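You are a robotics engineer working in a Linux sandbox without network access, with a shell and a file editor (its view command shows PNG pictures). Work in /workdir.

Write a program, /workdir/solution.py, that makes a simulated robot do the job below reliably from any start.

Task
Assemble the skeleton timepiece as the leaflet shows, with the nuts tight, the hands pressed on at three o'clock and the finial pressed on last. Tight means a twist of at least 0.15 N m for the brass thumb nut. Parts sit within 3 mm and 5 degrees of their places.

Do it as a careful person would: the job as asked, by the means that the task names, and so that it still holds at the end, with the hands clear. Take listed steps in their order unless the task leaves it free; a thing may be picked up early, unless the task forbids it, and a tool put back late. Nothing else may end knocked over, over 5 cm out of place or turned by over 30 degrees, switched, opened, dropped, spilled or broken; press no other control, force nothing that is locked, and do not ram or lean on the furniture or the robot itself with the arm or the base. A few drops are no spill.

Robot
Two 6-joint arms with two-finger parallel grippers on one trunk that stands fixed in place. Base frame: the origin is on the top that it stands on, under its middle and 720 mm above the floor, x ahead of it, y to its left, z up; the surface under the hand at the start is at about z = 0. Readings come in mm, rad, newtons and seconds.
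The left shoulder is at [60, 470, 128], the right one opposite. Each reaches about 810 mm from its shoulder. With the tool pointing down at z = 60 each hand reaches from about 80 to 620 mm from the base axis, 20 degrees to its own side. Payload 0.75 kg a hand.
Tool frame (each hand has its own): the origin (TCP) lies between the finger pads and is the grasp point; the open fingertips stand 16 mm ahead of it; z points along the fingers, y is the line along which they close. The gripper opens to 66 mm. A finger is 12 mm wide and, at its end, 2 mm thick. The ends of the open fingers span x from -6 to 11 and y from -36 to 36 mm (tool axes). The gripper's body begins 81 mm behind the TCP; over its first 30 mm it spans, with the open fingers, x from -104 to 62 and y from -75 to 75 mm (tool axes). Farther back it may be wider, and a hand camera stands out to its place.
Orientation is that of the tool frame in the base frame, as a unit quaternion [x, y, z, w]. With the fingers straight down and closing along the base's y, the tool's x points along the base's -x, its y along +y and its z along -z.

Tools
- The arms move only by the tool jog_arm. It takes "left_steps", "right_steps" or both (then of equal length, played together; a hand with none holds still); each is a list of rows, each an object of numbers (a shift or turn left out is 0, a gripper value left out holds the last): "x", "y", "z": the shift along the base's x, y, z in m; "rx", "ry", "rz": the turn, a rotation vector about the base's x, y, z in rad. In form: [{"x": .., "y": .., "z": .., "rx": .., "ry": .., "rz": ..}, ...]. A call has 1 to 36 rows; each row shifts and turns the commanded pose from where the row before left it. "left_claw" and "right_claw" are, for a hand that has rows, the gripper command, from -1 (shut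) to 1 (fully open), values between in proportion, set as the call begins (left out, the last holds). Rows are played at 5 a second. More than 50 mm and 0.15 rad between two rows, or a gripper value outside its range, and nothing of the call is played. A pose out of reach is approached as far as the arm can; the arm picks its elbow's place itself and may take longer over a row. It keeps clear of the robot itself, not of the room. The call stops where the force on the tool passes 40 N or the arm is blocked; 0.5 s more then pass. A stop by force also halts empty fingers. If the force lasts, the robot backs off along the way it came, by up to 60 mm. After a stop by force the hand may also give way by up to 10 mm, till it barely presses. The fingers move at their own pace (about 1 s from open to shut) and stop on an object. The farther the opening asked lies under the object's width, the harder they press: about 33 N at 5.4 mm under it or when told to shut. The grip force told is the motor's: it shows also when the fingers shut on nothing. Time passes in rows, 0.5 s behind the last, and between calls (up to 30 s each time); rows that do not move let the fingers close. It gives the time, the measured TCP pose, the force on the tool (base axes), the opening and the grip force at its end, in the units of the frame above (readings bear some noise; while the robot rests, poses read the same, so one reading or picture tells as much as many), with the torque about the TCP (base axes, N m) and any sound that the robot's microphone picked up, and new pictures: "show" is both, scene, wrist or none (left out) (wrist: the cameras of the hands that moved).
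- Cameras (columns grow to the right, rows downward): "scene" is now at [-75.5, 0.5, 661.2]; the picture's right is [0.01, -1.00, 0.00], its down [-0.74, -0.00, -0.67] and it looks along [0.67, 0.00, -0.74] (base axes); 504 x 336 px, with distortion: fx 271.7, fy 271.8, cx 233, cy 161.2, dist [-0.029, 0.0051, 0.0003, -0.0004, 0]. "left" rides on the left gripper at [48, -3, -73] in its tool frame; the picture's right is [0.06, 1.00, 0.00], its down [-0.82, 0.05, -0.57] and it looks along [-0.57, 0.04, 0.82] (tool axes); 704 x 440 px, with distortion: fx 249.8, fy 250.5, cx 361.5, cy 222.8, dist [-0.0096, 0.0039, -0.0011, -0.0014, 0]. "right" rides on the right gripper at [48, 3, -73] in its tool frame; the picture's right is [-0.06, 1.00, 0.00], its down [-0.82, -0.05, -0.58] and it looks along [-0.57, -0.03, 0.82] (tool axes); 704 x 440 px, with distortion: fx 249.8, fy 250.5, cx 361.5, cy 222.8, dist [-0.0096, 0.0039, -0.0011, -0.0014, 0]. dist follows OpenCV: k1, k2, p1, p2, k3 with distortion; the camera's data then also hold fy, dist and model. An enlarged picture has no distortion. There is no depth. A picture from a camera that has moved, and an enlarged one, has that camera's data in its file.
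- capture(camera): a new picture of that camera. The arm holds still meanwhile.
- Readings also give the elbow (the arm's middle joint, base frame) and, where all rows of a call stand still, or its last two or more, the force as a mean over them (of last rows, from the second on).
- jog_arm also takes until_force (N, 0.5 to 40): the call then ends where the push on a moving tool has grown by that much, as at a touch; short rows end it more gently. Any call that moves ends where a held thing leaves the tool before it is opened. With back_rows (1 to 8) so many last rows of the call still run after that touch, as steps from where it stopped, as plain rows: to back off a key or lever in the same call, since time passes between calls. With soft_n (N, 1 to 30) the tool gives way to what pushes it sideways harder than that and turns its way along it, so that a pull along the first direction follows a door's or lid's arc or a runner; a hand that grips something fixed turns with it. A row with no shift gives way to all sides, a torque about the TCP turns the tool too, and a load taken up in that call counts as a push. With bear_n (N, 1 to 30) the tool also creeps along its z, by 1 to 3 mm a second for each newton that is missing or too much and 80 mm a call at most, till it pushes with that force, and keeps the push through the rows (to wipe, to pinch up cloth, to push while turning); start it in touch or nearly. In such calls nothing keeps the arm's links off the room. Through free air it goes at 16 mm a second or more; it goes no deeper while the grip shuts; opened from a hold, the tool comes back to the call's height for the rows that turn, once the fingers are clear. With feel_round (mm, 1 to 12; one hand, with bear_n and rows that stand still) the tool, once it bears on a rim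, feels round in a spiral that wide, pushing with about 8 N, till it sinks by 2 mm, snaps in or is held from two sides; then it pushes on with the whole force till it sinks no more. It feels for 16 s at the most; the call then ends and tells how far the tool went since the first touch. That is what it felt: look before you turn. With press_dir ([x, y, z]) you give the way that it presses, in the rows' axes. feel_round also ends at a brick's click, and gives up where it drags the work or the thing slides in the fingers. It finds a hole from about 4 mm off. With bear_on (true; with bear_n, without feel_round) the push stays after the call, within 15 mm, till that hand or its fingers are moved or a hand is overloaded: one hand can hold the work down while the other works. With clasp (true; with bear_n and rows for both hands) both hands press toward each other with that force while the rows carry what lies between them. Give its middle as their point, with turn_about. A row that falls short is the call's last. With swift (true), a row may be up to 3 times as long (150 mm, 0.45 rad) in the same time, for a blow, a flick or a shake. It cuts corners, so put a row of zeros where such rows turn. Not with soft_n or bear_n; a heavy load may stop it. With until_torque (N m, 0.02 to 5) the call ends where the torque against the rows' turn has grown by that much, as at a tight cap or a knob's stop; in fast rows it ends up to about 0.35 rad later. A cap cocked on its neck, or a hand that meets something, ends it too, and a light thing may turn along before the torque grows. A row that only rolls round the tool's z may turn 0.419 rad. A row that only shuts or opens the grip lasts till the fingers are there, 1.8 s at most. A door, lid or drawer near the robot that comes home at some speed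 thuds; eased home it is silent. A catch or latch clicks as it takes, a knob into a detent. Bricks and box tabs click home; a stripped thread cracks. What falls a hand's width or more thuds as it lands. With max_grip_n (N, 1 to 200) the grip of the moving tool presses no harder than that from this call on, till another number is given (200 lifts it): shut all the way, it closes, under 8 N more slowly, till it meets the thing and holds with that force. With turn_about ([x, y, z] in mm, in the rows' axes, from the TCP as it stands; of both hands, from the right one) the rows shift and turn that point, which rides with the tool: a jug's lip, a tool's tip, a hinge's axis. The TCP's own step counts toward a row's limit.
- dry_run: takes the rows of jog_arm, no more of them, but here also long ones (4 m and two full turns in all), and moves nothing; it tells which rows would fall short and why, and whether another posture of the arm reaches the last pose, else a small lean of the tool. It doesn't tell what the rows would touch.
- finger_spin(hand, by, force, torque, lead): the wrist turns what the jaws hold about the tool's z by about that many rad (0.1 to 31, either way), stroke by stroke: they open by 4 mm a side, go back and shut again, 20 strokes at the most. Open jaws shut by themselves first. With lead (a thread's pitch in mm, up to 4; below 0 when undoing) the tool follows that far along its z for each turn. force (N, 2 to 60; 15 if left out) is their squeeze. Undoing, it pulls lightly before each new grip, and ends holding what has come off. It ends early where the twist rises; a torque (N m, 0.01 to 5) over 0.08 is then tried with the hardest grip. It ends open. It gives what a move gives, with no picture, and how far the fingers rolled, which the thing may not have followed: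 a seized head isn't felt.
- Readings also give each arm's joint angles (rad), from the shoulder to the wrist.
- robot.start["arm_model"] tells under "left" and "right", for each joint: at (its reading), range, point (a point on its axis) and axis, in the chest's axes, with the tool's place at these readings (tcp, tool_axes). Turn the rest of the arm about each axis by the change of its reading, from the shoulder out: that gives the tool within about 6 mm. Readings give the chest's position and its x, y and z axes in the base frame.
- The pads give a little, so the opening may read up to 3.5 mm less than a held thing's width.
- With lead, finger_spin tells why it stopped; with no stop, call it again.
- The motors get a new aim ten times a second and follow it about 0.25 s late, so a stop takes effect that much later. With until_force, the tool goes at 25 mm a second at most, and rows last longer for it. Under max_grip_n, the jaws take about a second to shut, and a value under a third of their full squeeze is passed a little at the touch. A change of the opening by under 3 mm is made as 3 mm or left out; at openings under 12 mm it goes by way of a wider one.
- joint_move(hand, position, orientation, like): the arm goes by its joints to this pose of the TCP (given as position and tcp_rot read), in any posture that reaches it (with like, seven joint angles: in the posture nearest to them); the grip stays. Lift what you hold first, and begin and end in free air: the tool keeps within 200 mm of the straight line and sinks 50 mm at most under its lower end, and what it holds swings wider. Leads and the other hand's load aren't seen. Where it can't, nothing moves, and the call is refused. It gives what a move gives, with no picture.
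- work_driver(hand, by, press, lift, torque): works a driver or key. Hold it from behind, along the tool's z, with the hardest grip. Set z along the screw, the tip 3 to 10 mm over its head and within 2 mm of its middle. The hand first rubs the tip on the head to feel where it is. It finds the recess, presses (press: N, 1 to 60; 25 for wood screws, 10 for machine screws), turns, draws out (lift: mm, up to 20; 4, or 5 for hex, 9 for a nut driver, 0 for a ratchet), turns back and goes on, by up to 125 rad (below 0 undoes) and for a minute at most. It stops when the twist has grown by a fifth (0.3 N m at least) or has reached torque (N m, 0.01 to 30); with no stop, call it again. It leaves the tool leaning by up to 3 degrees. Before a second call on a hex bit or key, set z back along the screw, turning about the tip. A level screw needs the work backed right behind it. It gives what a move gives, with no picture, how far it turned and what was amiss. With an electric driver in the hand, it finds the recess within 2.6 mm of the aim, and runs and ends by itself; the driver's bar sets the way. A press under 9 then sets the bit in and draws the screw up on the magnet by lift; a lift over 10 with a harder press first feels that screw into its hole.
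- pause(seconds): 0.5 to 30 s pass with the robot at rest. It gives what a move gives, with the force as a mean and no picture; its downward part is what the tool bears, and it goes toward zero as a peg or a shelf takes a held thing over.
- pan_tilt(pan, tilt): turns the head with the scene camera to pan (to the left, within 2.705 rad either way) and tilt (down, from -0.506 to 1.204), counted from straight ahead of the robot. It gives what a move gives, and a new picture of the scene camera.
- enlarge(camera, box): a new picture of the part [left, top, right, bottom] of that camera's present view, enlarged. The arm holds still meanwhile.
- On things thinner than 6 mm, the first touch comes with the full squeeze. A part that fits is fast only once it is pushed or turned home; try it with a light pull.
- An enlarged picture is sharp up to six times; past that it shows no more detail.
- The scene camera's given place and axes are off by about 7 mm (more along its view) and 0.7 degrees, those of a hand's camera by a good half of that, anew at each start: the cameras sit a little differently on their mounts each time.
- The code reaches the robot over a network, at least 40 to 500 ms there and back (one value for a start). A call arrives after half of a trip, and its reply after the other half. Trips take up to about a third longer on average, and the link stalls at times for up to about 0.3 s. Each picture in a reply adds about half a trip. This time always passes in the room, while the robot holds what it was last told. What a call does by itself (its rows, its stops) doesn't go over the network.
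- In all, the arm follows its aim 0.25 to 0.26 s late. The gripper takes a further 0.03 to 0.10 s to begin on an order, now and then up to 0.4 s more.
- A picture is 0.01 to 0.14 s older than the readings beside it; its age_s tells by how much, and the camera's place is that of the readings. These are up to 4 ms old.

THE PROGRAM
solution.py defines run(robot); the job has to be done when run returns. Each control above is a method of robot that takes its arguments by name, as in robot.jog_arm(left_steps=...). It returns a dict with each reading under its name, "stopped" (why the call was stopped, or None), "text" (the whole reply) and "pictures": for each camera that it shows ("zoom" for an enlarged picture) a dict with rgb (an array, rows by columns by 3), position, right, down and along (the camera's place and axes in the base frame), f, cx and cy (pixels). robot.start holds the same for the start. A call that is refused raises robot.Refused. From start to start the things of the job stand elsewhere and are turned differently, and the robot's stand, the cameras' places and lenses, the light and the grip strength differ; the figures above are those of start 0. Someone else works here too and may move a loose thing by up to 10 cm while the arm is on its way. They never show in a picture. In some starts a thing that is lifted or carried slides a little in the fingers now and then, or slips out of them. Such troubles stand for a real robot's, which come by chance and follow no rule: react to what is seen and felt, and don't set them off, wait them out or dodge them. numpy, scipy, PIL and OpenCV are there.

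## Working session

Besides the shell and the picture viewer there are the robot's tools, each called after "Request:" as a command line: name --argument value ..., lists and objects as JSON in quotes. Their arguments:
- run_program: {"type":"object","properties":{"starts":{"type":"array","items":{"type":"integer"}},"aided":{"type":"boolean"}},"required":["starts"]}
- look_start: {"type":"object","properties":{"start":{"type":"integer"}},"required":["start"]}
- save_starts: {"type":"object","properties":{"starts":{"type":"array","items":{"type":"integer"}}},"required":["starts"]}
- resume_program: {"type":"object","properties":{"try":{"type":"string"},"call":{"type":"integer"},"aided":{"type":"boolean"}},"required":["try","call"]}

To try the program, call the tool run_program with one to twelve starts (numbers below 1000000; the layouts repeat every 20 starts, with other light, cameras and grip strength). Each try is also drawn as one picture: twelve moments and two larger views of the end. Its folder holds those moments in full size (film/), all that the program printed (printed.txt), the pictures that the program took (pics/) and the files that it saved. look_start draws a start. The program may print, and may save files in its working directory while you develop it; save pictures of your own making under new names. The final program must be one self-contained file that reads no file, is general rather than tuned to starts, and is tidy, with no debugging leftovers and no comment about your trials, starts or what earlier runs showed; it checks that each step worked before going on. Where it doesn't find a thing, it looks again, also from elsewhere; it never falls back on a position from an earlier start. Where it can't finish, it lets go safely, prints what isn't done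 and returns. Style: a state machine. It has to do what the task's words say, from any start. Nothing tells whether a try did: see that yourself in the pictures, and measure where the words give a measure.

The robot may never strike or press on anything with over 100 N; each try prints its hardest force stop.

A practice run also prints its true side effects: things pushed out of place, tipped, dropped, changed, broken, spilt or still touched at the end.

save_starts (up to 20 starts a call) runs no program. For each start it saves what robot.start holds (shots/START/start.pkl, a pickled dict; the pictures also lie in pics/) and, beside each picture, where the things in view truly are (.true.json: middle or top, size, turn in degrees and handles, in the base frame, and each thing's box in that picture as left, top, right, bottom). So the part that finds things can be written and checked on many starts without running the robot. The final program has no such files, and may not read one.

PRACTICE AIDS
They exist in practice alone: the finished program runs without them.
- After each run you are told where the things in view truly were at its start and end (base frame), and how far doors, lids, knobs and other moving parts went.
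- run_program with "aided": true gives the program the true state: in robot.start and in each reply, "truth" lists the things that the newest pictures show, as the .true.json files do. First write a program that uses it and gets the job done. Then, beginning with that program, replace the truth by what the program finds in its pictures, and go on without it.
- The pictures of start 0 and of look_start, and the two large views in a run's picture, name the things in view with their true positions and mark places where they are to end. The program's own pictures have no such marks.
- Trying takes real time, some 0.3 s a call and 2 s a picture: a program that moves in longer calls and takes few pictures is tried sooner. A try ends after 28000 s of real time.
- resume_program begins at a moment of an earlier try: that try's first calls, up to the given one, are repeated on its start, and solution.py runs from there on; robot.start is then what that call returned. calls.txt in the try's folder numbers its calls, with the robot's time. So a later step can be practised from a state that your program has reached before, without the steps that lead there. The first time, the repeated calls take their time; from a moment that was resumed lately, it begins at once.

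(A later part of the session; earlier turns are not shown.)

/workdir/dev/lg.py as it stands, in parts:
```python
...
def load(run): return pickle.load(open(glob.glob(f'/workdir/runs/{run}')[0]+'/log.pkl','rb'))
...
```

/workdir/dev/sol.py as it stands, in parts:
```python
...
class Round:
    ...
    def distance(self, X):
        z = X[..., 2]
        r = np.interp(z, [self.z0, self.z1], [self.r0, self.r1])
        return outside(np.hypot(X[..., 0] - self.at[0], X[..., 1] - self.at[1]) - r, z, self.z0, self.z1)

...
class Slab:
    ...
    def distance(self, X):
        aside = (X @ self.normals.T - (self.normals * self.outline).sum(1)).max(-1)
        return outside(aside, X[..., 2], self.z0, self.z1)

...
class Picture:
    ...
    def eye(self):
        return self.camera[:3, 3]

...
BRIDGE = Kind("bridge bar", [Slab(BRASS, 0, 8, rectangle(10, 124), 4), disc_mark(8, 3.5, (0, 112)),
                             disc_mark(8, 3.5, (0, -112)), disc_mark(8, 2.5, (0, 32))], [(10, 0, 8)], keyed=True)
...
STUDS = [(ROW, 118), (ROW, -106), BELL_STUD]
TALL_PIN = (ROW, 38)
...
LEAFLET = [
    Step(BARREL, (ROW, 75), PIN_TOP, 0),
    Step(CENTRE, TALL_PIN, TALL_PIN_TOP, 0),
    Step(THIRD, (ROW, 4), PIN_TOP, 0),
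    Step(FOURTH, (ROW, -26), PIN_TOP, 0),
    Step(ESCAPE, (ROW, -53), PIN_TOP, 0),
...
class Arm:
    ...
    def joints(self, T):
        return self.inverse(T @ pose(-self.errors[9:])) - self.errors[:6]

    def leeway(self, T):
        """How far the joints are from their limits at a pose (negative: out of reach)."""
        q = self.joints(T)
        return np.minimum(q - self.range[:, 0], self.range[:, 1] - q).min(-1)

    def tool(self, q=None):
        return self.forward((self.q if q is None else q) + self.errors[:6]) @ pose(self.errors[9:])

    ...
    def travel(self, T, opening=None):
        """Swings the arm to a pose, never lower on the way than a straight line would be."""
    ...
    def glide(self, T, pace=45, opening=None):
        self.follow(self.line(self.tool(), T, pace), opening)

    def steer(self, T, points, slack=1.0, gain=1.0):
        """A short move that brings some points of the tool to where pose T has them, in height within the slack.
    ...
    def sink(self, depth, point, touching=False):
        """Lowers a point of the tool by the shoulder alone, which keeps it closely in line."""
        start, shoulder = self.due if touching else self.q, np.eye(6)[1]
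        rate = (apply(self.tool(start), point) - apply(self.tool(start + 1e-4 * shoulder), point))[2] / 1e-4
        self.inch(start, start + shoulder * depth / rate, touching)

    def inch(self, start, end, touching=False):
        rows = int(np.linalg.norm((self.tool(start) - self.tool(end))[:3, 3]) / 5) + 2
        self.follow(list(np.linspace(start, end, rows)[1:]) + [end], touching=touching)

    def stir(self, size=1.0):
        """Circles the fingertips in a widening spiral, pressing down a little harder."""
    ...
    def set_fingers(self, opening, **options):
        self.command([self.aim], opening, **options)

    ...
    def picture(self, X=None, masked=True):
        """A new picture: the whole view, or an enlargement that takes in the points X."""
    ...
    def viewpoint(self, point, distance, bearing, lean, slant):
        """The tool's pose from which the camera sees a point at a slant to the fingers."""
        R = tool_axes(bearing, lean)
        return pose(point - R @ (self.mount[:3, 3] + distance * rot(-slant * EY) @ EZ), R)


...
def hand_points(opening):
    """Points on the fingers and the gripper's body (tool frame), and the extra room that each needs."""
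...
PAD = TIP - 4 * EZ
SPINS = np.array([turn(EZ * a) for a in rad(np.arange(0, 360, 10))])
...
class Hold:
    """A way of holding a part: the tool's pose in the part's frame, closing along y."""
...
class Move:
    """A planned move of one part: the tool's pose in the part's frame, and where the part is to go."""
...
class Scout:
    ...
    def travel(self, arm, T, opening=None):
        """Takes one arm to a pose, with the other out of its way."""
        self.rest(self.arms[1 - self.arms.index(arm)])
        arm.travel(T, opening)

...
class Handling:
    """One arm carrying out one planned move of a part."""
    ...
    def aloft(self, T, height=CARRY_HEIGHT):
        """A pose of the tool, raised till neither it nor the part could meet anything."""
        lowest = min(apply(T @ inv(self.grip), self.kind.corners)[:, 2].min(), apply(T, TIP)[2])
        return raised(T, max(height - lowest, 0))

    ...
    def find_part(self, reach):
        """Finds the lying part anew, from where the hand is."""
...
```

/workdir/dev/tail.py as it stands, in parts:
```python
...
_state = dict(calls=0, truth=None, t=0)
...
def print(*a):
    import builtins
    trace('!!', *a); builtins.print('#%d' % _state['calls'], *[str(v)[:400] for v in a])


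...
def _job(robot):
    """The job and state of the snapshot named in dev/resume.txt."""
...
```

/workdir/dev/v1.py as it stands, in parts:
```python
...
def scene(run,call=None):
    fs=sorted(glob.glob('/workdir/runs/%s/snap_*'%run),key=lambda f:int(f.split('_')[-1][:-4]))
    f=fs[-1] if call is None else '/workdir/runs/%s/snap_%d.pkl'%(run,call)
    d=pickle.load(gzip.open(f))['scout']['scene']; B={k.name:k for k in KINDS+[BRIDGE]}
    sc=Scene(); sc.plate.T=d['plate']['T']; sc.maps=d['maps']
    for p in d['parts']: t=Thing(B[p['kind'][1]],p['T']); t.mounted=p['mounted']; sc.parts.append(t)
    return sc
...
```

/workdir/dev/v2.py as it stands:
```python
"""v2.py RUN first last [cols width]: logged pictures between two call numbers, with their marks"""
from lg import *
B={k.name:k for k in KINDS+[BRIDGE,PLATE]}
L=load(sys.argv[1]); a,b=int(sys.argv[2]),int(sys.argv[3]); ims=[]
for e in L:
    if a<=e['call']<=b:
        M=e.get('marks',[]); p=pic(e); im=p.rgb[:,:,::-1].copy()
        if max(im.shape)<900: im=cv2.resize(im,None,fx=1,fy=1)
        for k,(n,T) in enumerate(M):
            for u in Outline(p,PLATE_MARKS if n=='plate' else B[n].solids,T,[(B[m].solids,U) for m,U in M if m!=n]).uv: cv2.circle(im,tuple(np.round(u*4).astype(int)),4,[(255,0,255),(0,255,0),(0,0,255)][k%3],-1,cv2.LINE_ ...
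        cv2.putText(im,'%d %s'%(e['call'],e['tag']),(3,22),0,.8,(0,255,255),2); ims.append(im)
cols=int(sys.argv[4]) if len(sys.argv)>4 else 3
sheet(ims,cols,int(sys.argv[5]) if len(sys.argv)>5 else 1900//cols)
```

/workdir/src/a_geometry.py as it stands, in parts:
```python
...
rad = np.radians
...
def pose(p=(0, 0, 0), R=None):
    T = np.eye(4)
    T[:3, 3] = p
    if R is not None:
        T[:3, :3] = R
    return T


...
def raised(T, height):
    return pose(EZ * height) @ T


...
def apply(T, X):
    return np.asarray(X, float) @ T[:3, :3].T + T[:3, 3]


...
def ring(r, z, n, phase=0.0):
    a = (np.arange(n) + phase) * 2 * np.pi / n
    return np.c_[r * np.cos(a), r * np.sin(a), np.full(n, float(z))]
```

View /workdir/view/m.png

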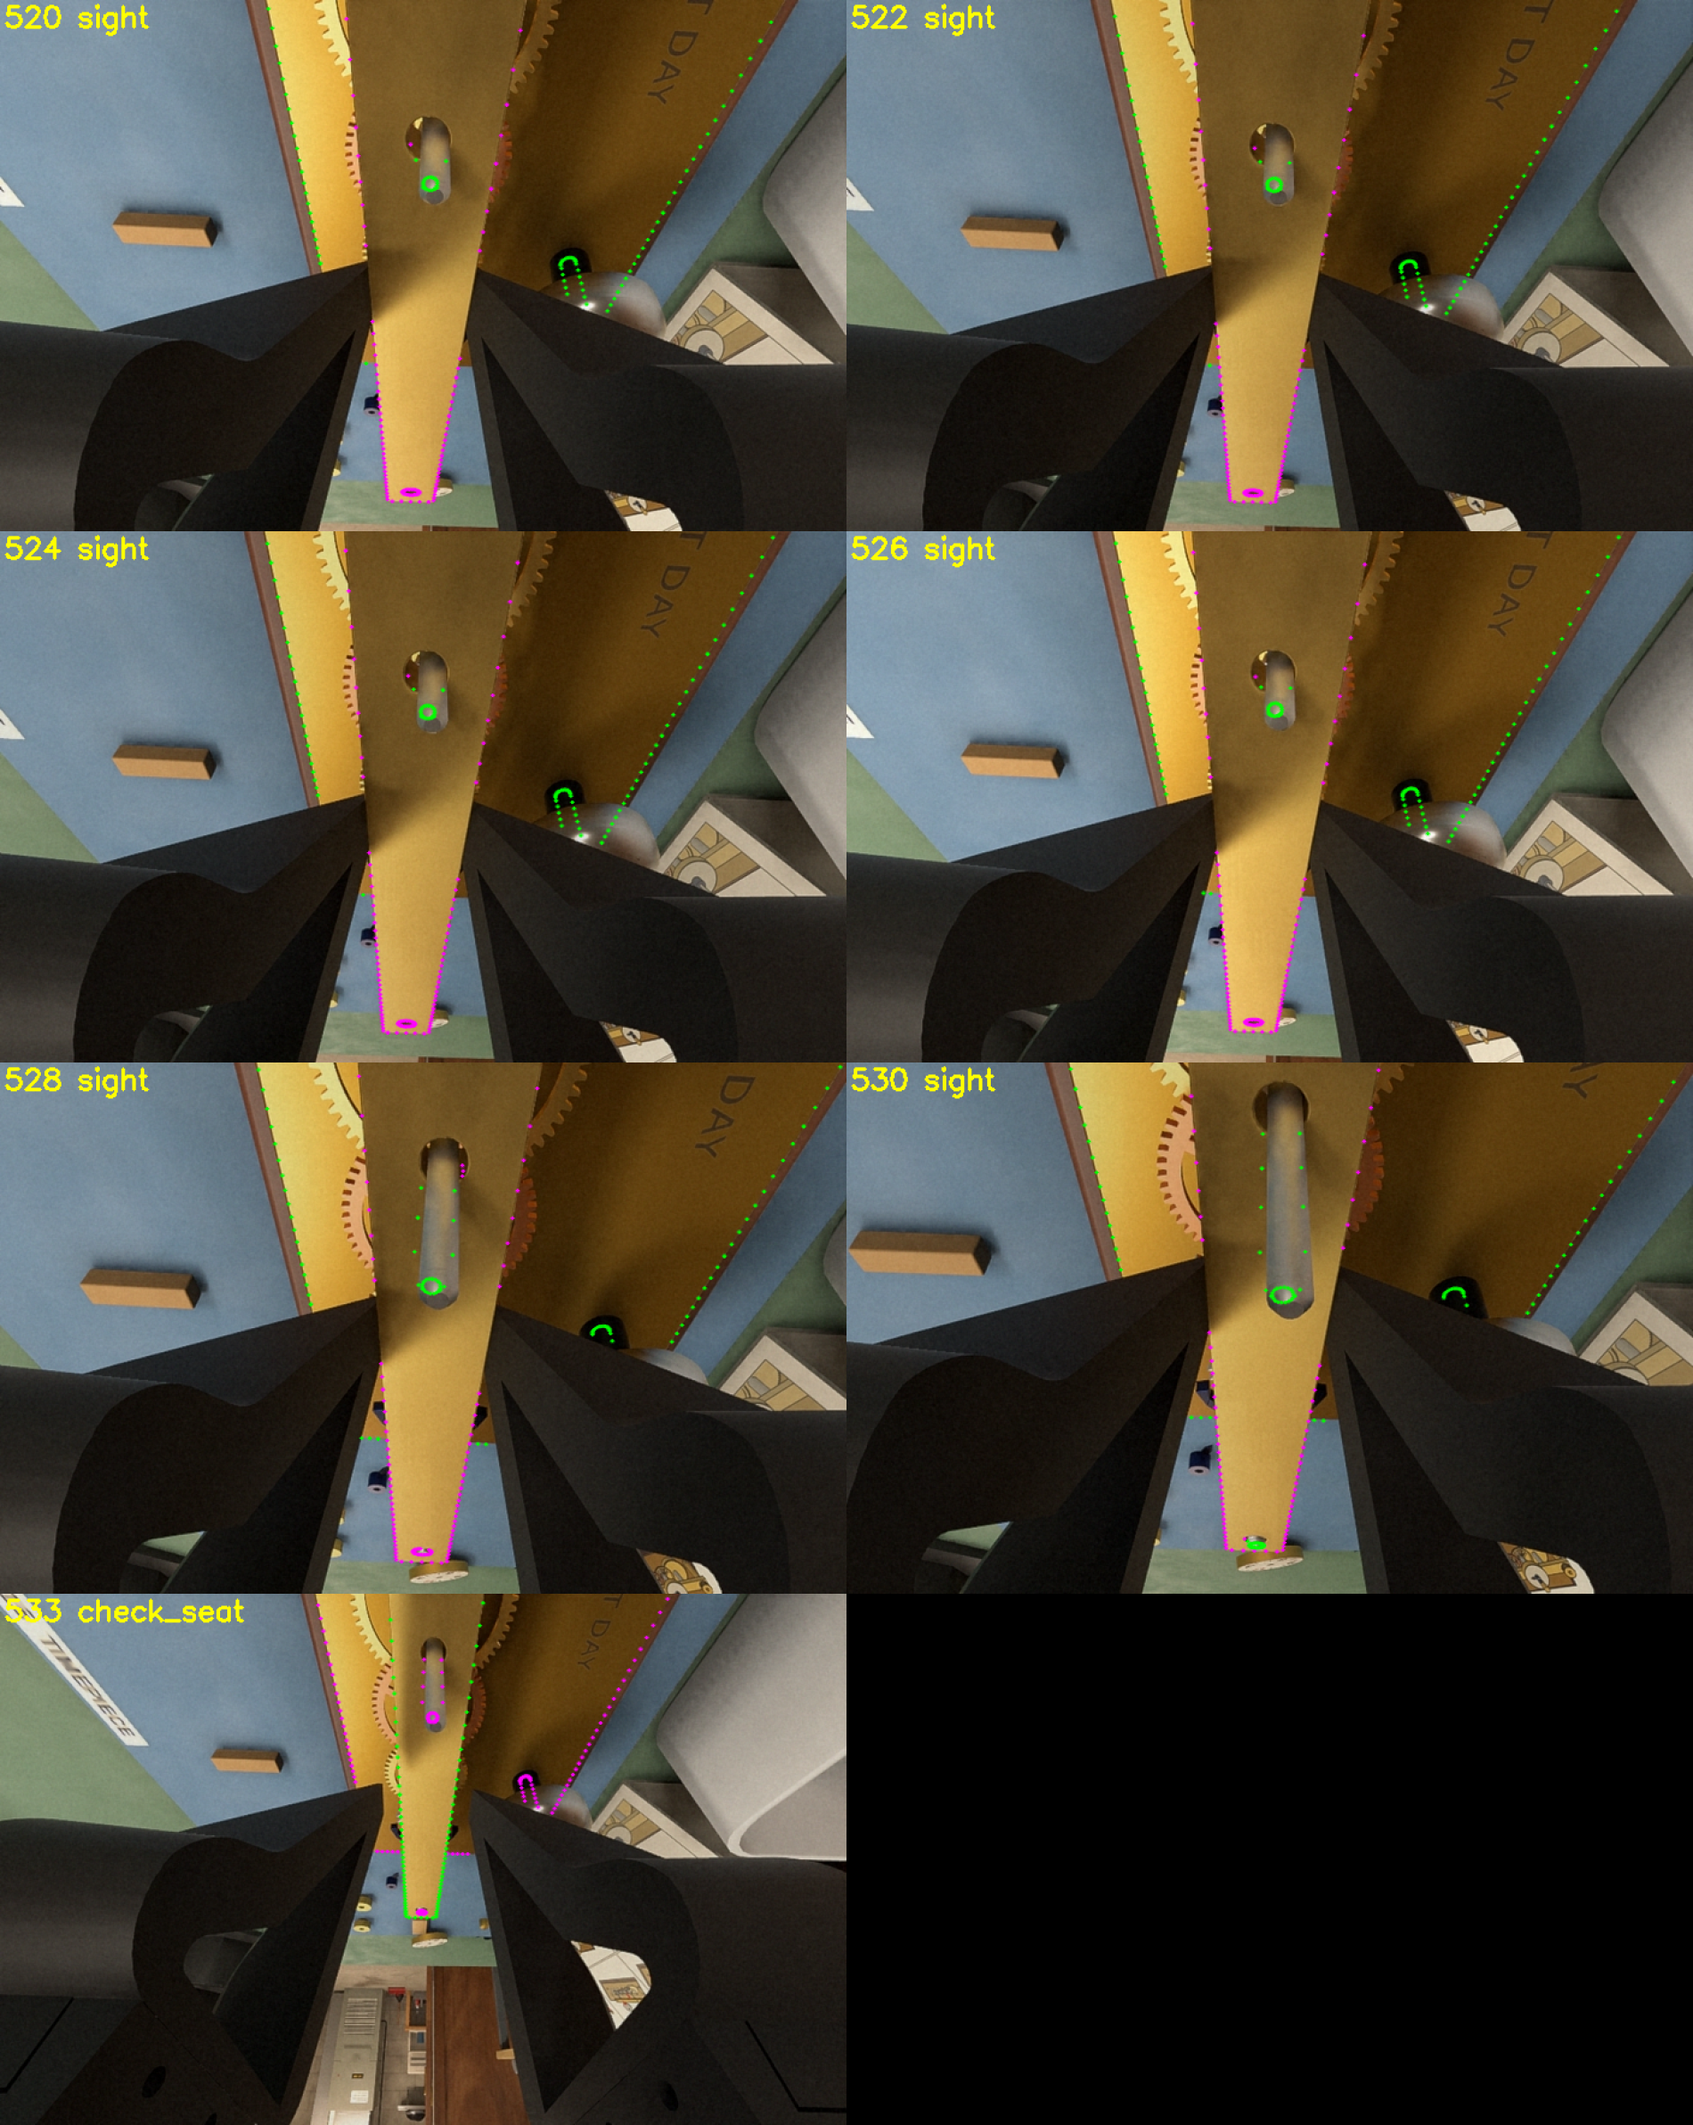

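View /workdir/runs/024_start3/film.png

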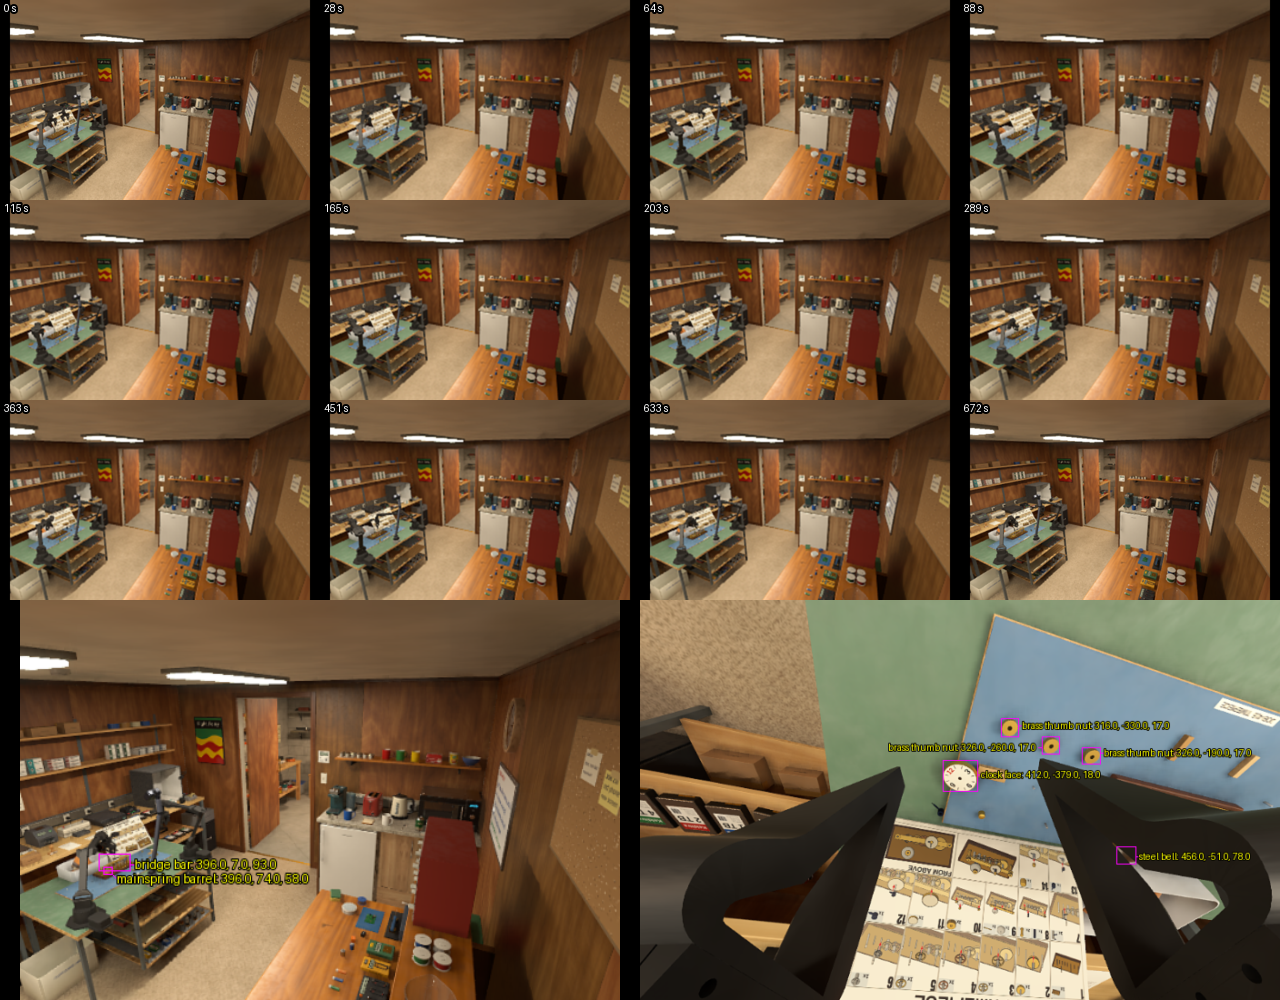

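```bash
cd /workdir && ls shots | head -3; ls shots/0 shots/0/pics; python - <<'E'
import json,glob
seen={}
for f in glob.glob('shots/*/pics/*.true.json'):
    d=json.load(open(f))
    for t in (d if isinstance(d,list) else d.get('things',d)):
        if t['name'] not in seen or 1: seen.setdefault(t['name'],t)
for k,v in seen.items(): print(json.dumps(v)[:420])
E
cat dev/lg.py
```

```text
0
1
10
shots/0:
pics
start.pkl

shots/0/pics:
000_left.json
000_left.png
000_left.true.json
000_right.json
000_right.png
000_right.true.json
000_scene.json
000_scene.png
000_scene.true.json
{"name": "mainspring barrel", "centre": [521.0, 343.0, 32.0], "size": [59.0, 59.0, 44.0], "yaw": 81.0, "tilt": 0, "foot_top_z": [10.0, 54.0], "box": [31, 238, 40, 245]}
{"name": "center wheel", "centre": [361.0, 331.0, 32.0], "size": [53.0, 53.0, 44.0], "yaw": -102.0, "tilt": 0, "foot_top_z": [10.0, 54.0]}
{"name": "third wheel", "centre": [440.0, 265.0, 32.0], "size": [45.0, 45.0, 44.0], "yaw": -180.0, "tilt": 0, "foot_top_z": [10.0, 54.0]}
{"name": "fourth wheel", "centre": [468.0, 183.0, 32.0], "size": [39.0, 39.0, 44.0], "yaw": 139.0, "tilt": 0, "foot_top_z": [10.0, 54.0]}
{"name": "escape wheel", "centre": [234.0, 163.0, 32.0], "size": [29.0, 29.0, 44.0], "yaw": -163.0, "tilt": 0, "foot_top_z": [10.0, 54.0]}
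{"name": "pallet anchor", "centre": [346.0, 191.0, 32.0], "size": [25.0, 39.0, 44.0], "yaw": 37.0, "tilt": 0, "foot_top_z": [10.0, 54.0]}
{"name": "brass pillar", "centre": [306.0, 335.0, 33.0], "size": [18.0, 18.0, 45.0], "yaw": -90.0, "tilt": 0, "foot_top_z": [10.0, 55.0]}
{"name": "bridge bar", "centre": [281.0, 0.0, 24.0], "size": [248.0, 20.0, 8.0], "yaw": -90.0, "tilt": 0, "foot_top_z": [20.0, 28.0], "box": [77, 222, 101, 236]}
{"name": "clock face", "centre": [412.0, -378.0, 18.0], "size": [56.0, 56.0, 13.0], "yaw": 155.0, "tilt": 13, "foot_top_z": [5.0, 32.0]}
{"name": "bell stem", "centre": [448.0, -209.0, 35.0], "size": [16.0, 16.0, 50.0], "yaw": 77.0, "tilt": 0, "foot_top_z": [10.0, 60.0]}
{"name": "steel bell", "centre": [481.0, -270.0, 20.0], "size": [52.0, 52.0, 20.0], "yaw": -90.0, "tilt": 0, "foot_top_z": [10.0, 30.0]}
{"name": "brass thumb nut", "centre": [326.0, -190.0, 17.0], "size": [23.0, 23.0, 13.0], "yaw": -90.0, "tilt": 0, "foot_top_z": [10.0, 23.0]}
{"name": "short hour pointer", "centre": [366.0, -209.0, 15.0], "size": [23.0, 12.0, 10.0], "yaw": 63.0, "tilt": 0, "foot_top_z": [10.0, 20.0]}
{"name": "long minute pointer", "centre": [424.0, -329.0, 15.0], "size": [12.0, 32.0, 10.0], "yaw": 73.0, "tilt": 0, "foot_top_z": [10.0, 20.0]}
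{"name": "brass finial", "centre": [523.0, -427.0, 17.0], "size": [13.0, 13.0, 13.0], "yaw": 103.0, "tilt": 0, "foot_top_z": [10.0, 23.0]}
{"name": "timepiece back plate", "centre": [418.0, 0.0, 68.0], "size": [270.0, 145.0, 116.0], "yaw": -90.0, "tilt": 0, "foot_top_z": [10.0, 126.0], "box": [71, 213, 107, 237]}
import sys; sys.path.insert(0,'/workdir/dev')
import os; os.environ["OPENBLAS_NUM_THREADS"]="1"
from sol import *
import pickle,time,glob
np.set_printoptions(suppress=True,linewidth=170,precision=2)
def load(run): return pickle.load(open(glob.glob(f'/workdir/runs/{run}')[0]+'/log.pkl','rb'))
def pic(e):
    d=dict(e['data']); d['rgb']=cv2.imdecode(d['rgb'],1); p=Picture(d,e['camera']); p.blocked=cv2.imdecode(e['blocked'],0); return p
def draw(p,items=(),screens=(),text=''):
    im=p.rgb[:,:,::-1].copy()
    for k,(solids,T) in enumerate(items):
        for u in Outline(p,solids,T,screens).uv: cv2.circle(im,tuple(np.round(u*4).astype(int)),4,[(255,0,255),(0,255,0),(0,0,255)][k%3],-1,cv2.LINE_AA,2)
    cv2.putText(im,text,(3,22),0,.8,(0,255,255),2); return im
def sheet(ims,cols,w=400,name='m'):
    ims=[cv2.resize(i,(w,int(w*ims[0].shape[0]/ims[0].shape[1])),interpolation=cv2.INTER_AREA) for i in ims]
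    while len(ims)%cols: ims.append(ims[0]*0)
    cv2.imwrite(f'/workdir/view/{name}.png',np.vstack([np.hstack(ims[i:i+cols]) for i in range(0,len(ims),cols)]))

def plate_true(s):
    s%=20
    return pose([368 if s==18 else 418,-50 if s in(4,11) else 50 if s in(12,15) else 0,36])
```

```bash
cd /workdir/dev && python - <<'E'
from lg import *
for r in ('024_start3','024_start6','024_start7','024_start13'):
    L=load(r); last={}
    for e in L:
        for t in e['truth'] or []:
            if t['centre'][2]>50 and abs(t['centre'][0]-418)<70 and abs(t['centre'][1])<140: last[t['name'],round(t['centre'][1]/20)]=(e['call'],t['centre'],t['yaw'],t['tilt'],t['foot_top_z'])
    print(r)
    for k,v in last.items():
        if k[0] in('bridge bar','brass pillar','timepiece back plate','pallet anchor','center wheel'): print('  ',k[0],v)
E
cat > /workdir/dev/e_b.py <<'E'
def _experiment(robot):
    job, state = _job(robot); sc = job.scout; P = job.scene.plate.T
    L, R = sc.arms
    for arm, post, bearing in (R, STUDS[1], 30), (R, STUDS[1], 80), (L, STUDS[0], -20), (L, TALL_PIN, -10):
        pt = apply(P, [*post, 50])
        T = arm.viewpoint(pt, 150, rad(bearing), rad(55), rad(-10))
        print(arm.leeway(T), apply(T, hand_points(66)[0])[:, 2].min(), T[:3, 3])
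E
grep -n "bridge" -A60 ../runs/024_start6/trace.txt | tail -8;  grep -n "bridge" -A60 ../runs/024_start7/trace.txt | tail -6
```

```text
024_start3
   timepiece back plate (95, [418.0, 0.0, 68.0], -90.0, 0, [10.0, 126.0])
   center wheel (533, [396.0, 37.0, 58.0], -118.0, 0, [36.0, 80.0])
   pallet anchor (533, [396.0, -72.0, 58.0], -90.0, 0, [36.0, 80.0])
   brass pillar (533, [396.0, 118.0, 59.0], 148.0, 0, [36.0, 81.0])
   brass pillar (533, [396.0, -105.0, 59.0], -76.0, 0, [36.0, 81.0])
   bridge bar (533, [396.0, 7.0, 93.0], -90.0, 0, [89.0, 97.0])
024_start6
   timepiece back plate (499, [418.0, 0.0, 68.0], -90.0, 0, [10.0, 126.0])
   center wheel (510, [397.0, 38.0, 58.0], -163.0, 0, [36.0, 80.0])
   pallet anchor (510, [396.0, -73.0, 58.0], -90.0, 0, [36.0, 80.0])
   brass pillar (510, [396.0, 118.0, 59.0], 28.0, 0, [36.0, 81.0])
   brass pillar (510, [396.0, -106.0, 59.0], -39.0, 0, [36.0, 81.0])
   bridge bar (510, [396.0, 7.0, 93.0], -90.0, 0, [89.0, 97.0])
024_start7
   timepiece back plate (524, [418.0, 0.0, 68.0], -90.0, 0, [10.0, 126.0])
   center wheel (547, [396.0, 39.0, 58.0], -119.0, 0, [36.0, 80.0])
   pallet anchor (547, [397.0, -74.0, 58.0], -97.0, 0, [36.0, 80.0])
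   brass pillar (547, [396.0, 119.0, 59.0], 119.0, 0, [36.0, 81.0])
   brass pillar (547, [397.0, -106.0, 59.0], 124.0, 0, [36.0, 81.0])
   bridge bar (547, [396.0, 7.0, 93.0], -90.0, 0, [89.0, 97.0])
024_start13
   timepiece back plate (97, [418.0, 0.0, 68.0], -90.0, 0, [10.0, 126.0])
   center wheel (557, [395.0, 39.0, 58.0], -38.0, 0, [36.0, 80.0])
   pallet anchor (557, [397.0, -73.0, 60.0], -97.0, 2, [37.0, 83.0])
   brass pillar (557, [396.0, 118.0, 59.0], -122.0, 0, [36.0, 81.0])
   brass pillar (557, [396.0, -105.0, 59.0], -59.0, 0, [36.0, 81.0])
   bridge bar (557, [395.0, 7.0, 93.0], -90.0, 0, [89.0, 97.0])
189-#501 offset [0.7 -1.7 7.6] tilt [0.3 0. -0. ] [14.6 -18.1 -0.7]
190-#503 offset [0.4 -0.1 9.6] tilt [0.3 0. -0.2] [11.6 -13.2 -3. ]
191-#505 plate 0.82 99 [-0.6 -0.1 -0.9] [0.1 -0.8 -0.3]
192-#505 offset [-1.1 -0.7 -5.7] tilt [0.9 1.1 -0.1] [-1.5 2.2 0.2]
193-#507 offset [-0.4 -0.9 -11.5] tilt [-0.4 -0.2 -0.1] [12.4 -15.9 0.5]
194-#510 plate 0.79 180 [0.2 0.4 1.4] [0.3 -0.8 -0.2]
195-#510 check 0.90 [-0.3 -2. 4. ] [-0.4 0.1 -0.1]
196-#511 !! calls 511 pictures 194 robot time 634.50 wall 1173 cpu 145
247-#540 offset [-1.2 -1.2 7.7] tilt [-0.3 0.1 -0.3] [0.4 -3.8 -5.7]
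248-#542 plate 0.56 107 [0.3 0.1 0.2] [-0.3 -0.5 0.5]
249-#542 offset [-0.8 -1. -9.2] tilt [0.4 1. -0.1] [-1.2 -1.5 -0.7]
250-#544 offset [0.2 -1.3 -10.3] tilt [0.4 -0.3 0.3] [8.6 -12.1 1.8]
251-#547 check 0.83 [-0.4 -4.8 8. ] [0.2 0.1 0.1]
252-#548 !! calls 548 pictures 214 robot time 894.40 wall 1661 cpu 149
```

```bash
cd /workdir/dev && cat > e_b.py <<'E'
def _experiment(robot):
    job, state = _job(robot); sc = job.scout; P = job.scene.plate.T
    L, R = sc.arms
    for arm, post, bearing, lean in (R, STUDS[1], 50, 60), (R, STUDS[1], 10, 50), (L, STUDS[0], -20, 55), (L, TALL_PIN, -30, 58):
        pt = apply(P, [*post, 50])
        T = arm.viewpoint(pt, 190, rad(bearing), rad(lean), rad(-15))
        hand = apply(T, hand_points(66)[0])
        print(arm.leeway(T), hand[:, 2].min(), T[:3, 3], job.scene.distance(hand).min())
        if arm.leeway(T) > 0 and job.scene.distance(hand).min() > 20:
            sc.travel(arm, raised(T, max(0, 170 - hand[:, 2].min())), 66); arm.glide(T)
            arm.picture(pt + ring(25, 0, 8), masked=False)
            arm.picture(pt + ring(90, 0, 8), masked=False)
            arm.glide(raised(T, max(0, 170 - hand[:, 2].min())))
E
echo "024_start3 534" > resume.txt; echo 99 > stop.txt; cd ..; python dev/build.py dev dev/e_b.py; cat dev/build.py
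```

```text
"""build.py            -> dev/sol.py only
build.py dev [exp.py] -> solution.py with dev tail (and an experiment)
build.py final        -> clean solution.py"""
import glob,sys
src=''.join(open(f).read() for f in sorted(glob.glob('/workdir/src/*.py')))
open('/workdir/dev/sol.py','w').write(src)
if len(sys.argv)>1:
    if sys.argv[1]=='dev': src+=open('/workdir/dev/tail.py').read()+''.join(open(f).read() for f in sys.argv[2:])
    else: src=''.join(l for l in src.splitlines(True) if not l.rstrip().endswith('#dev'))
    open('/workdir/solution.py','w').write(src)
```

Request:
resume_program --try "024_start3" --call 534 --aided true

```text
start 3: the program ran to its end; ended at 692 s after 17 calls; force stops 0; side effects: none; picture: runs/025_start3/film.png
truly, at the start (base frame, mm): mainspring barrel middle [521.0, 343.0, 32.0], turned 81.0 degrees; center wheel middle [361.0, 331.0, 32.0], turned -102.0 degrees; third wheel middle [440.0, 265.0, 32.0], turned -180.0 degrees; fourth wheel middle [468.0, 183.0, 32.0], turned 139.0 degrees; escape wheel middle [234.0, 163.0, 32.0], turned -163.0 degrees; pallet anchor middle [346.0, 191.0, 32.0], turned 37.0 degrees; brass pillar middle [306.0, 335.0, 33.0], turned -90.0 degrees; brass pillar middle [211.0, 112.0, 33.0], turned 12.0 degrees; bridge bar middle [281.0, 0.0, 24.0], turned -90.0 degrees; clock face middle [412.0, -378.0, 18.0], turned 155.0 degrees; bell stem middle [448.0, -209.0, 35.0], turned 77.0 degrees; steel bell middle [481.0, -270.0, 20.0], turned -90.0 degrees; brass thumb nut middle [326.0, -190.0, 17.0], turned -90.0 degrees; brass thumb nut middle [326.0, -260.0, 17.0], turned -90.0 degrees; brass thumb nut middle [316.0, -330.0, 17.0], turned -90.0 degrees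; short hour pointer middle [366.0, -209.0, 15.0], turned 63.0 degrees
truly, at the end (base frame, mm): mainspring barrel middle [396.0, 74.0, 58.0], turned 11.0 degrees; center wheel middle [396.0, 37.0, 58.0], turned -118.0 degrees; fourth wheel middle [396.0, -27.0, 58.0], turned 100.0 degrees; escape wheel middle [396.0, -53.0, 58.0], turned 0.0 degrees; pallet anchor middle [396.0, -72.0, 58.0], turned -90.0 degrees; brass pillar middle [396.0, -105.0, 59.0], turned -76.0 degrees; bridge bar middle [396.0, 7.0, 93.0], turned -90.0 degrees; clock face middle [412.0, -379.0, 18.0], turned 155.0 degrees; bell stem middle [456.0, -50.0, 61.0], turned 71.0 degrees; steel bell middle [456.0, -51.0, 78.0], turned -52.0 degrees; brass thumb nut middle [326.0, -190.0, 17.0], turned -90.0 degrees; brass thumb nut middle [326.0, -260.0, 17.0], turned -90.0 degrees; brass thumb nut middle [316.0, -330.0, 17.0], turned -90.0 degrees; short hour pointer middle [366.0, -209.0, 15.0], turned 63.0 degrees; long minute pointer middle [501.0, -404.0, 5.0], turned 143.0 degrees; brass finial middle [486.0, -321.0, 17.0], turned 110.0 degrees
#534 -0.005952194331067112 206.75482689411092 [ 374.18 -141.72  226.45] 25.0
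#534 0.7542483907211965 216.29276911210079 [ 381.96 -111.06  232.25] 25.0
#540 0.5268995163749897 208.7573173695939 [366.29 132.12 224.  ] 25.0
#546 0.4041832459335965 205.2278300767141 [362.64  61.84 221.77] 25.0
#551 calls 551 pictures 6 robot time 692.1 wall 25 cpu 1
```

```bash
cd /workdir/dev && python v2.py 025_start3 0 999 2 900
```

```text
(no output)
```

View /workdir/view/m.png

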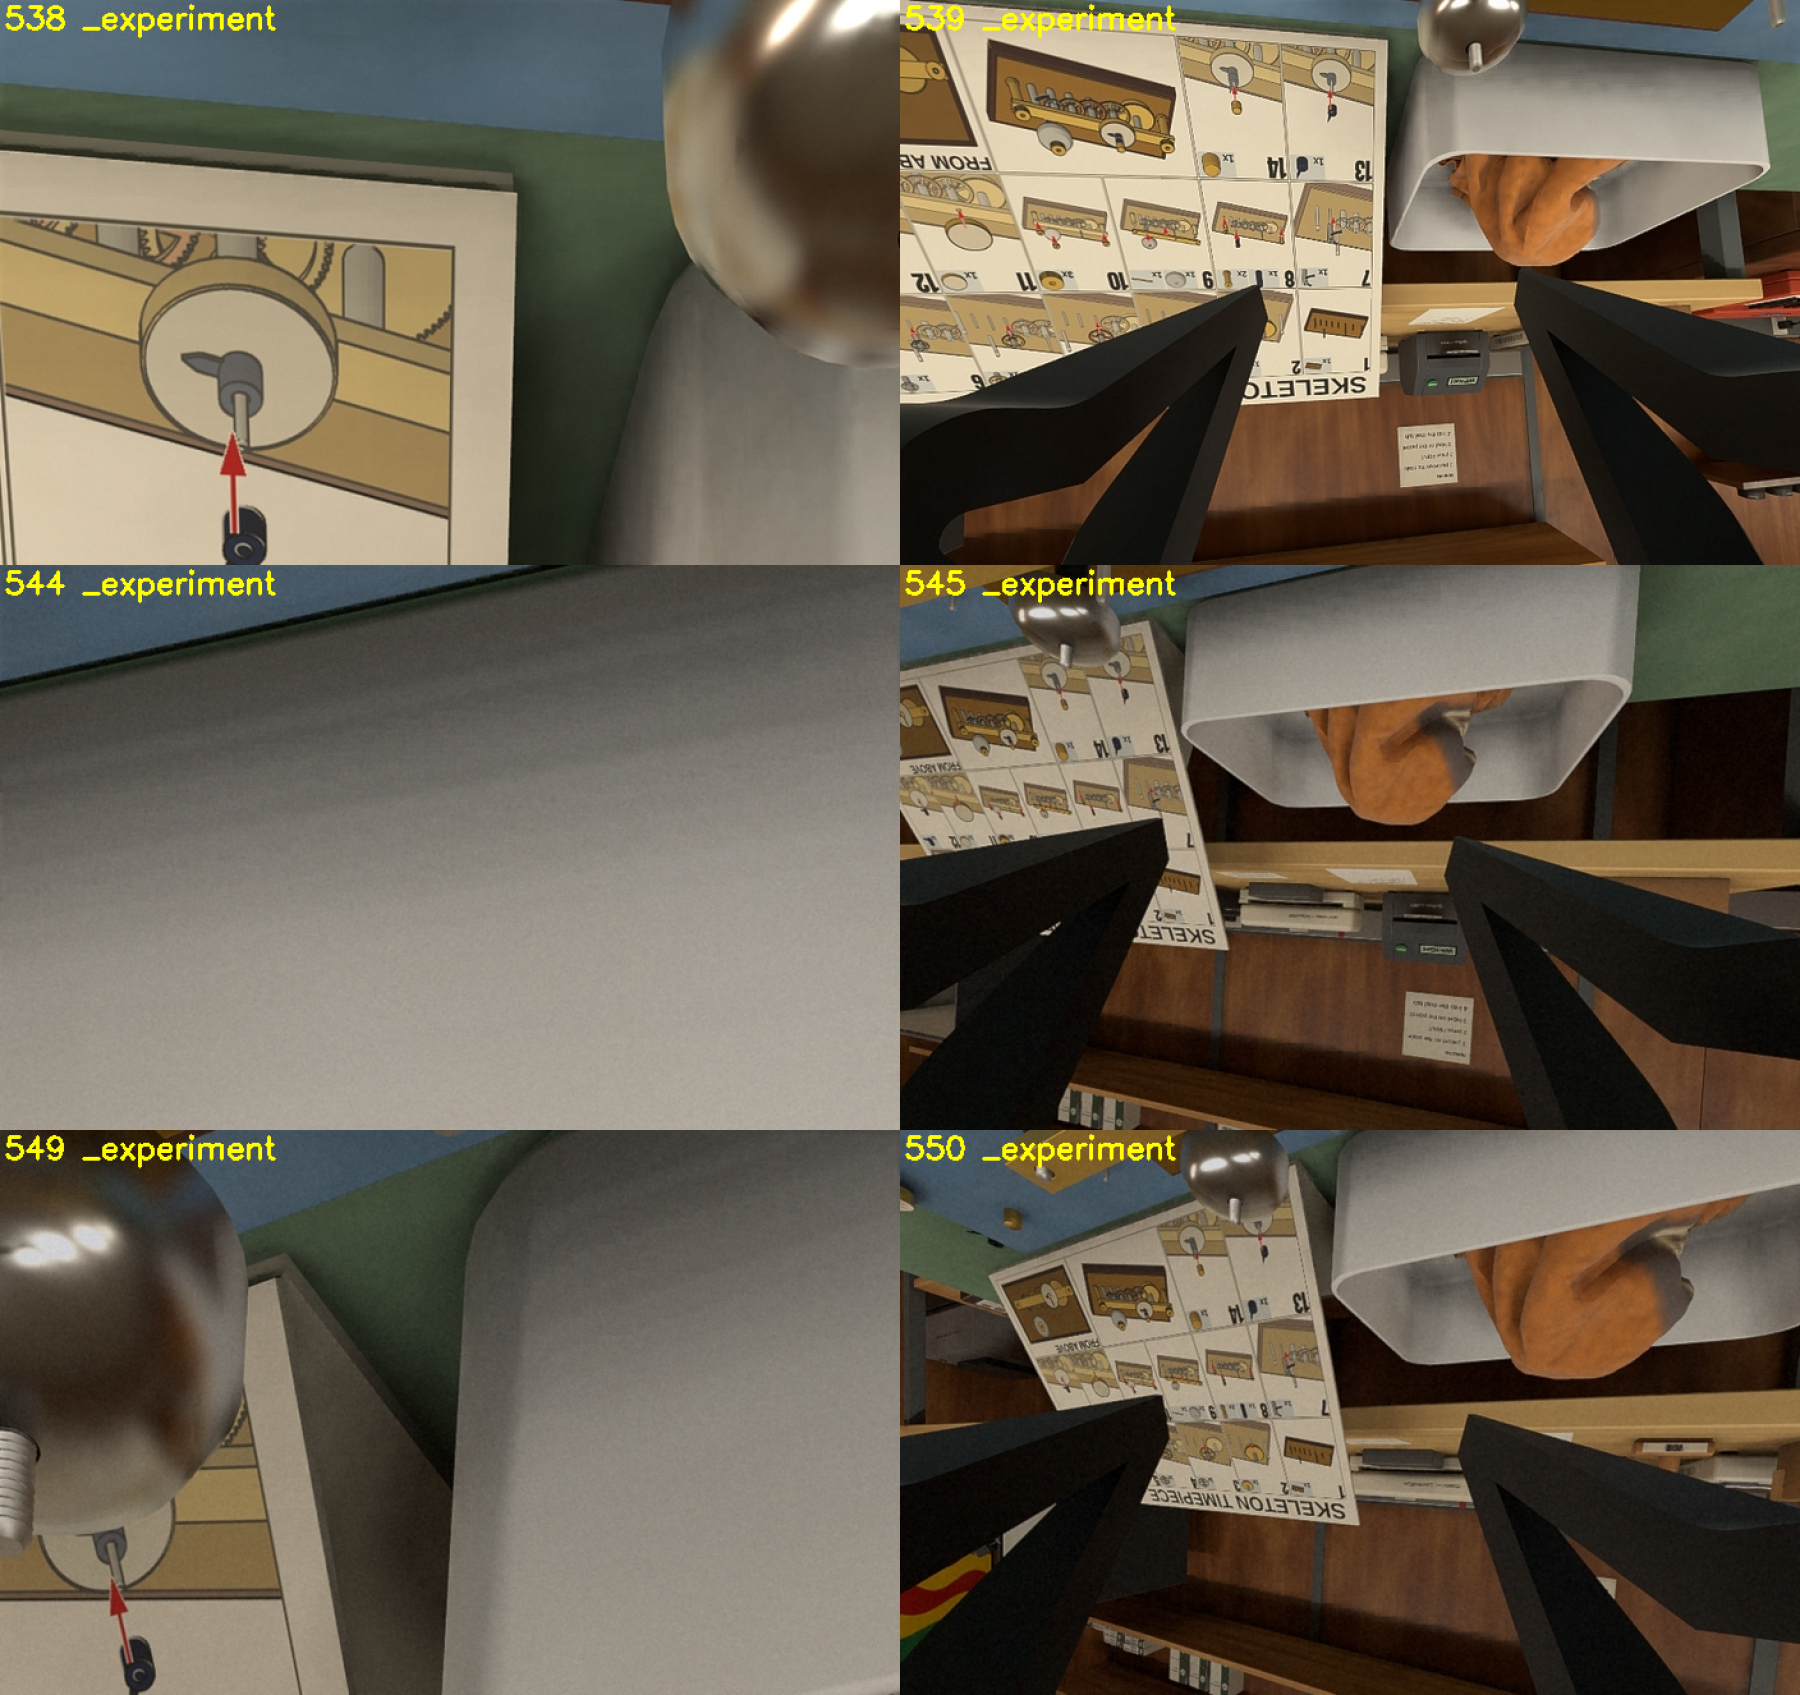

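```bash
cd /workdir/dev && cat > e_b.py <<'E'
def _tr(name):
    return [(t['centre'], t['tilt']) for t in _state['truth'] if t['name'] == name]
def _experiment(robot):
    job, state = _job(robot); sc = job.scout; P = job.scene.plate.T
    L, R = sc.arms
    for arm, post, bearing, lean in (R, STUDS[1], 10, 45), (L, STUDS[0], -10, 45), (L, TALL_PIN, -10, 45):
        pt = apply(P, [*post, 50])
        T = arm.viewpoint(pt, 190, rad(bearing), rad(lean), rad(20))
        hand = apply(T, hand_points(66)[0])
        print(arm.leeway(T), hand[:, 2].min(), T[:3, 3], job.scene.distance(hand).min())
        if arm.leeway(T) > 0 and job.scene.distance(hand).min() > 20:
            sc.travel(arm, raised(T, max(0, 170 - hand[:, 2].min())), 66); arm.glide(T)
            arm.picture(pt + ring(30, 0, 8), masked=False)
            arm.glide(raised(T, max(0, 170 - hand[:, 2].min())))
    br = [p for p in job.scene.parts if p.kind is BRIDGE][0]
    br.T = raised(br.T, 8); br.mounted = False
    hold = Hold(BRIDGE, BRIDGE.bands[0], rad(20), 3)
    grip = SPINS[27] @ hold.T
    h = Handling(sc, Move(0, L, br, hold, np.eye(4), grip, P @ LEAFLET[10].seat))
    T = br.T @ grip; print(T[:3, 3], L.leeway(T))
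    sc.travel(L, h.aloft(T), 34); L.glide(raised(T, 25)); h.find_part(4)
    T = br.T @ grip
    for lift in 10, 2, 0, 0: L.steer(raised(T, lift), PAD)
    L.set_fingers(0); print('opening', L.opening)
    L.sink(8, PAD); L.picture(); print(_tr('bridge bar'), L.force)
    for d in ([0, -2, 0], [0, -2, 0], [0, -2, 0], [2, 0, 0], [-4, 0, 0], [2, 6, 0], [0, 3, 0]):
        L.inch(L.due, L.joints(pose(d) @ L.tool(L.due)), True); L.picture(); print(d, _tr('bridge bar'), L.force, L.tool()[:3, 3])
    L.stir(); L.picture(); print('stir', _tr('bridge bar'), L.force)
    L.set_fingers(30); L.glide(raised(L.tool(), 30)); L.picture(); print('end', _tr('bridge bar'))
E
cd ..; python dev/build.py dev dev/e_b.py
```

```text
(no output)
```

Request:
resume_program --try "024_start3" --call 534 --aided true

```text
start 3: the program ran to its end; ended at 721 s after 43 calls; force stops 0; side effects: none; picture: runs/026_start3/film.png
truly, at the start (base frame, mm): mainspring barrel middle [521.0, 343.0, 32.0], turned 81.0 degrees; center wheel middle [361.0, 331.0, 32.0], turned -102.0 degrees; third wheel middle [440.0, 265.0, 32.0], turned -180.0 degrees; fourth wheel middle [468.0, 183.0, 32.0], turned 139.0 degrees; escape wheel middle [234.0, 163.0, 32.0], turned -163.0 degrees; pallet anchor middle [346.0, 191.0, 32.0], turned 37.0 degrees; brass pillar middle [306.0, 335.0, 33.0], turned -90.0 degrees; brass pillar middle [211.0, 112.0, 33.0], turned 12.0 degrees; bridge bar middle [281.0, 0.0, 24.0], turned -90.0 degrees; clock face middle [412.0, -378.0, 18.0], turned 155.0 degrees; bell stem middle [448.0, -209.0, 35.0], turned 77.0 degrees; steel bell middle [481.0, -270.0, 20.0], turned -90.0 degrees; brass thumb nut middle [326.0, -190.0, 17.0], turned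 -90.0 degrees; brass thumb nut middle [326.0, -260.0, 17.0], turned -90.0 degrees; brass thumb nut middle [316.0, -330.0, 17.0], turned -90.0 degrees; short hour pointer middle [366.0, -209.0, 15.0], turned 63.0 degrees
truly, at the end (base frame, mm): mainspring barrel middle [396.0, 74.0, 58.0], turned 11.0 degrees; center wheel middle [396.0, 37.0, 58.0], turned -118.0 degrees; third wheel middle [396.0, 3.0, 58.0], turned -24.0 degrees; fourth wheel middle [396.0, -27.0, 58.0], turned 100.0 degrees; escape wheel middle [396.0, -53.0, 58.0], turned 0.0 degrees; pallet anchor middle [396.0, -72.0, 58.0], turned -90.0 degrees; bridge bar middle [396.0, 7.0, 85.0], turned -90.0 degrees; clock face middle [412.0, -379.0, 18.0], turned 155.0 degrees; bell stem middle [456.0, -50.0, 61.0], turned 71.0 degrees; steel bell middle [456.0, -51.0, 78.0], turned -52.0 degrees; brass thumb nut middle [326.0, -190.0, 17.0], turned -90.0 degrees; brass thumb nut middle [326.0, -260.0, 17.0], turned -90.0 degrees; brass thumb nut middle [316.0, -330.0, 17.0], turned -90.0 degrees; short hour pointer middle [366.0, -209.0, 15.0], turned 63.0 degrees; long minute pointer middle [501.0, -404.0, 5.0], turned 143.0 degrees; brass finial middle [486.0, -321.0, 17.0], turned 110.0 degrees
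#534 0.6942434469734862 132.6907086514378 [ 318.56 -122.24  149.24] 25.0
#539 0.6895473295129448 127.85765174576918 [312.67 134.73 144.4 ] 25.0
#544 0.7893062551523027 127.85765174576918 [312.34  54.73 144.4 ] 25.0
#548 [402.32   8.44 104.13] 0.586264327489123
#556 opening 19.6
#558 [([396.0, 7.0, 93.0], 0)] [-7.5  9.   7. ]
#560 [0, -2, 0] [([397.0, 6.0, 85.0], 1)] [-9.1 12.3  0.2] [402.66   4.26  97.21]
#562 [0, -2, 0] [([397.0, 5.0, 85.0], 1)] [-10.7  15.7  -0.7] [402.78   2.93  96.77]
#564 [0, -2, 0] [([397.0, 5.0, 85.0], 1)] [-12.1  16.4   0.5] [402.72   2.75  97.  ]
#566 [2, 0, 0] [([397.0, 5.0, 85.0], 1)] [-7.8  7.3  6.1] [402.74   2.91  96.84]
#568 [-4, 0, 0] [([397.0, 5.0, 85.0], 0)] [ 7.5 -7.6  3. ] [402.71   2.68  96.83]
#570 [2, 6, 0] [([396.0, 6.0, 85.0], 0)] [  9.7 -12.7   1.6] [401.53   3.59  96.74]
#572 [0, 3, 0] [([396.0, 7.0, 85.0], 0)] [ 11.  -16.1  -0.7] [401.35   4.6   96.56]
#574 stir [([396.0, 7.0, 85.0], 0)] [  7.  -12.2   1. ]
#577 end [([396.0, 7.0, 85.0], 0)]
#577 calls 577 pictures 14 robot time 720.8 wall 135 cpu 2
```

```bash
cd /workdir/dev && python v2.py 026_start3 0 555 2 800
```

```text
(no output)
```

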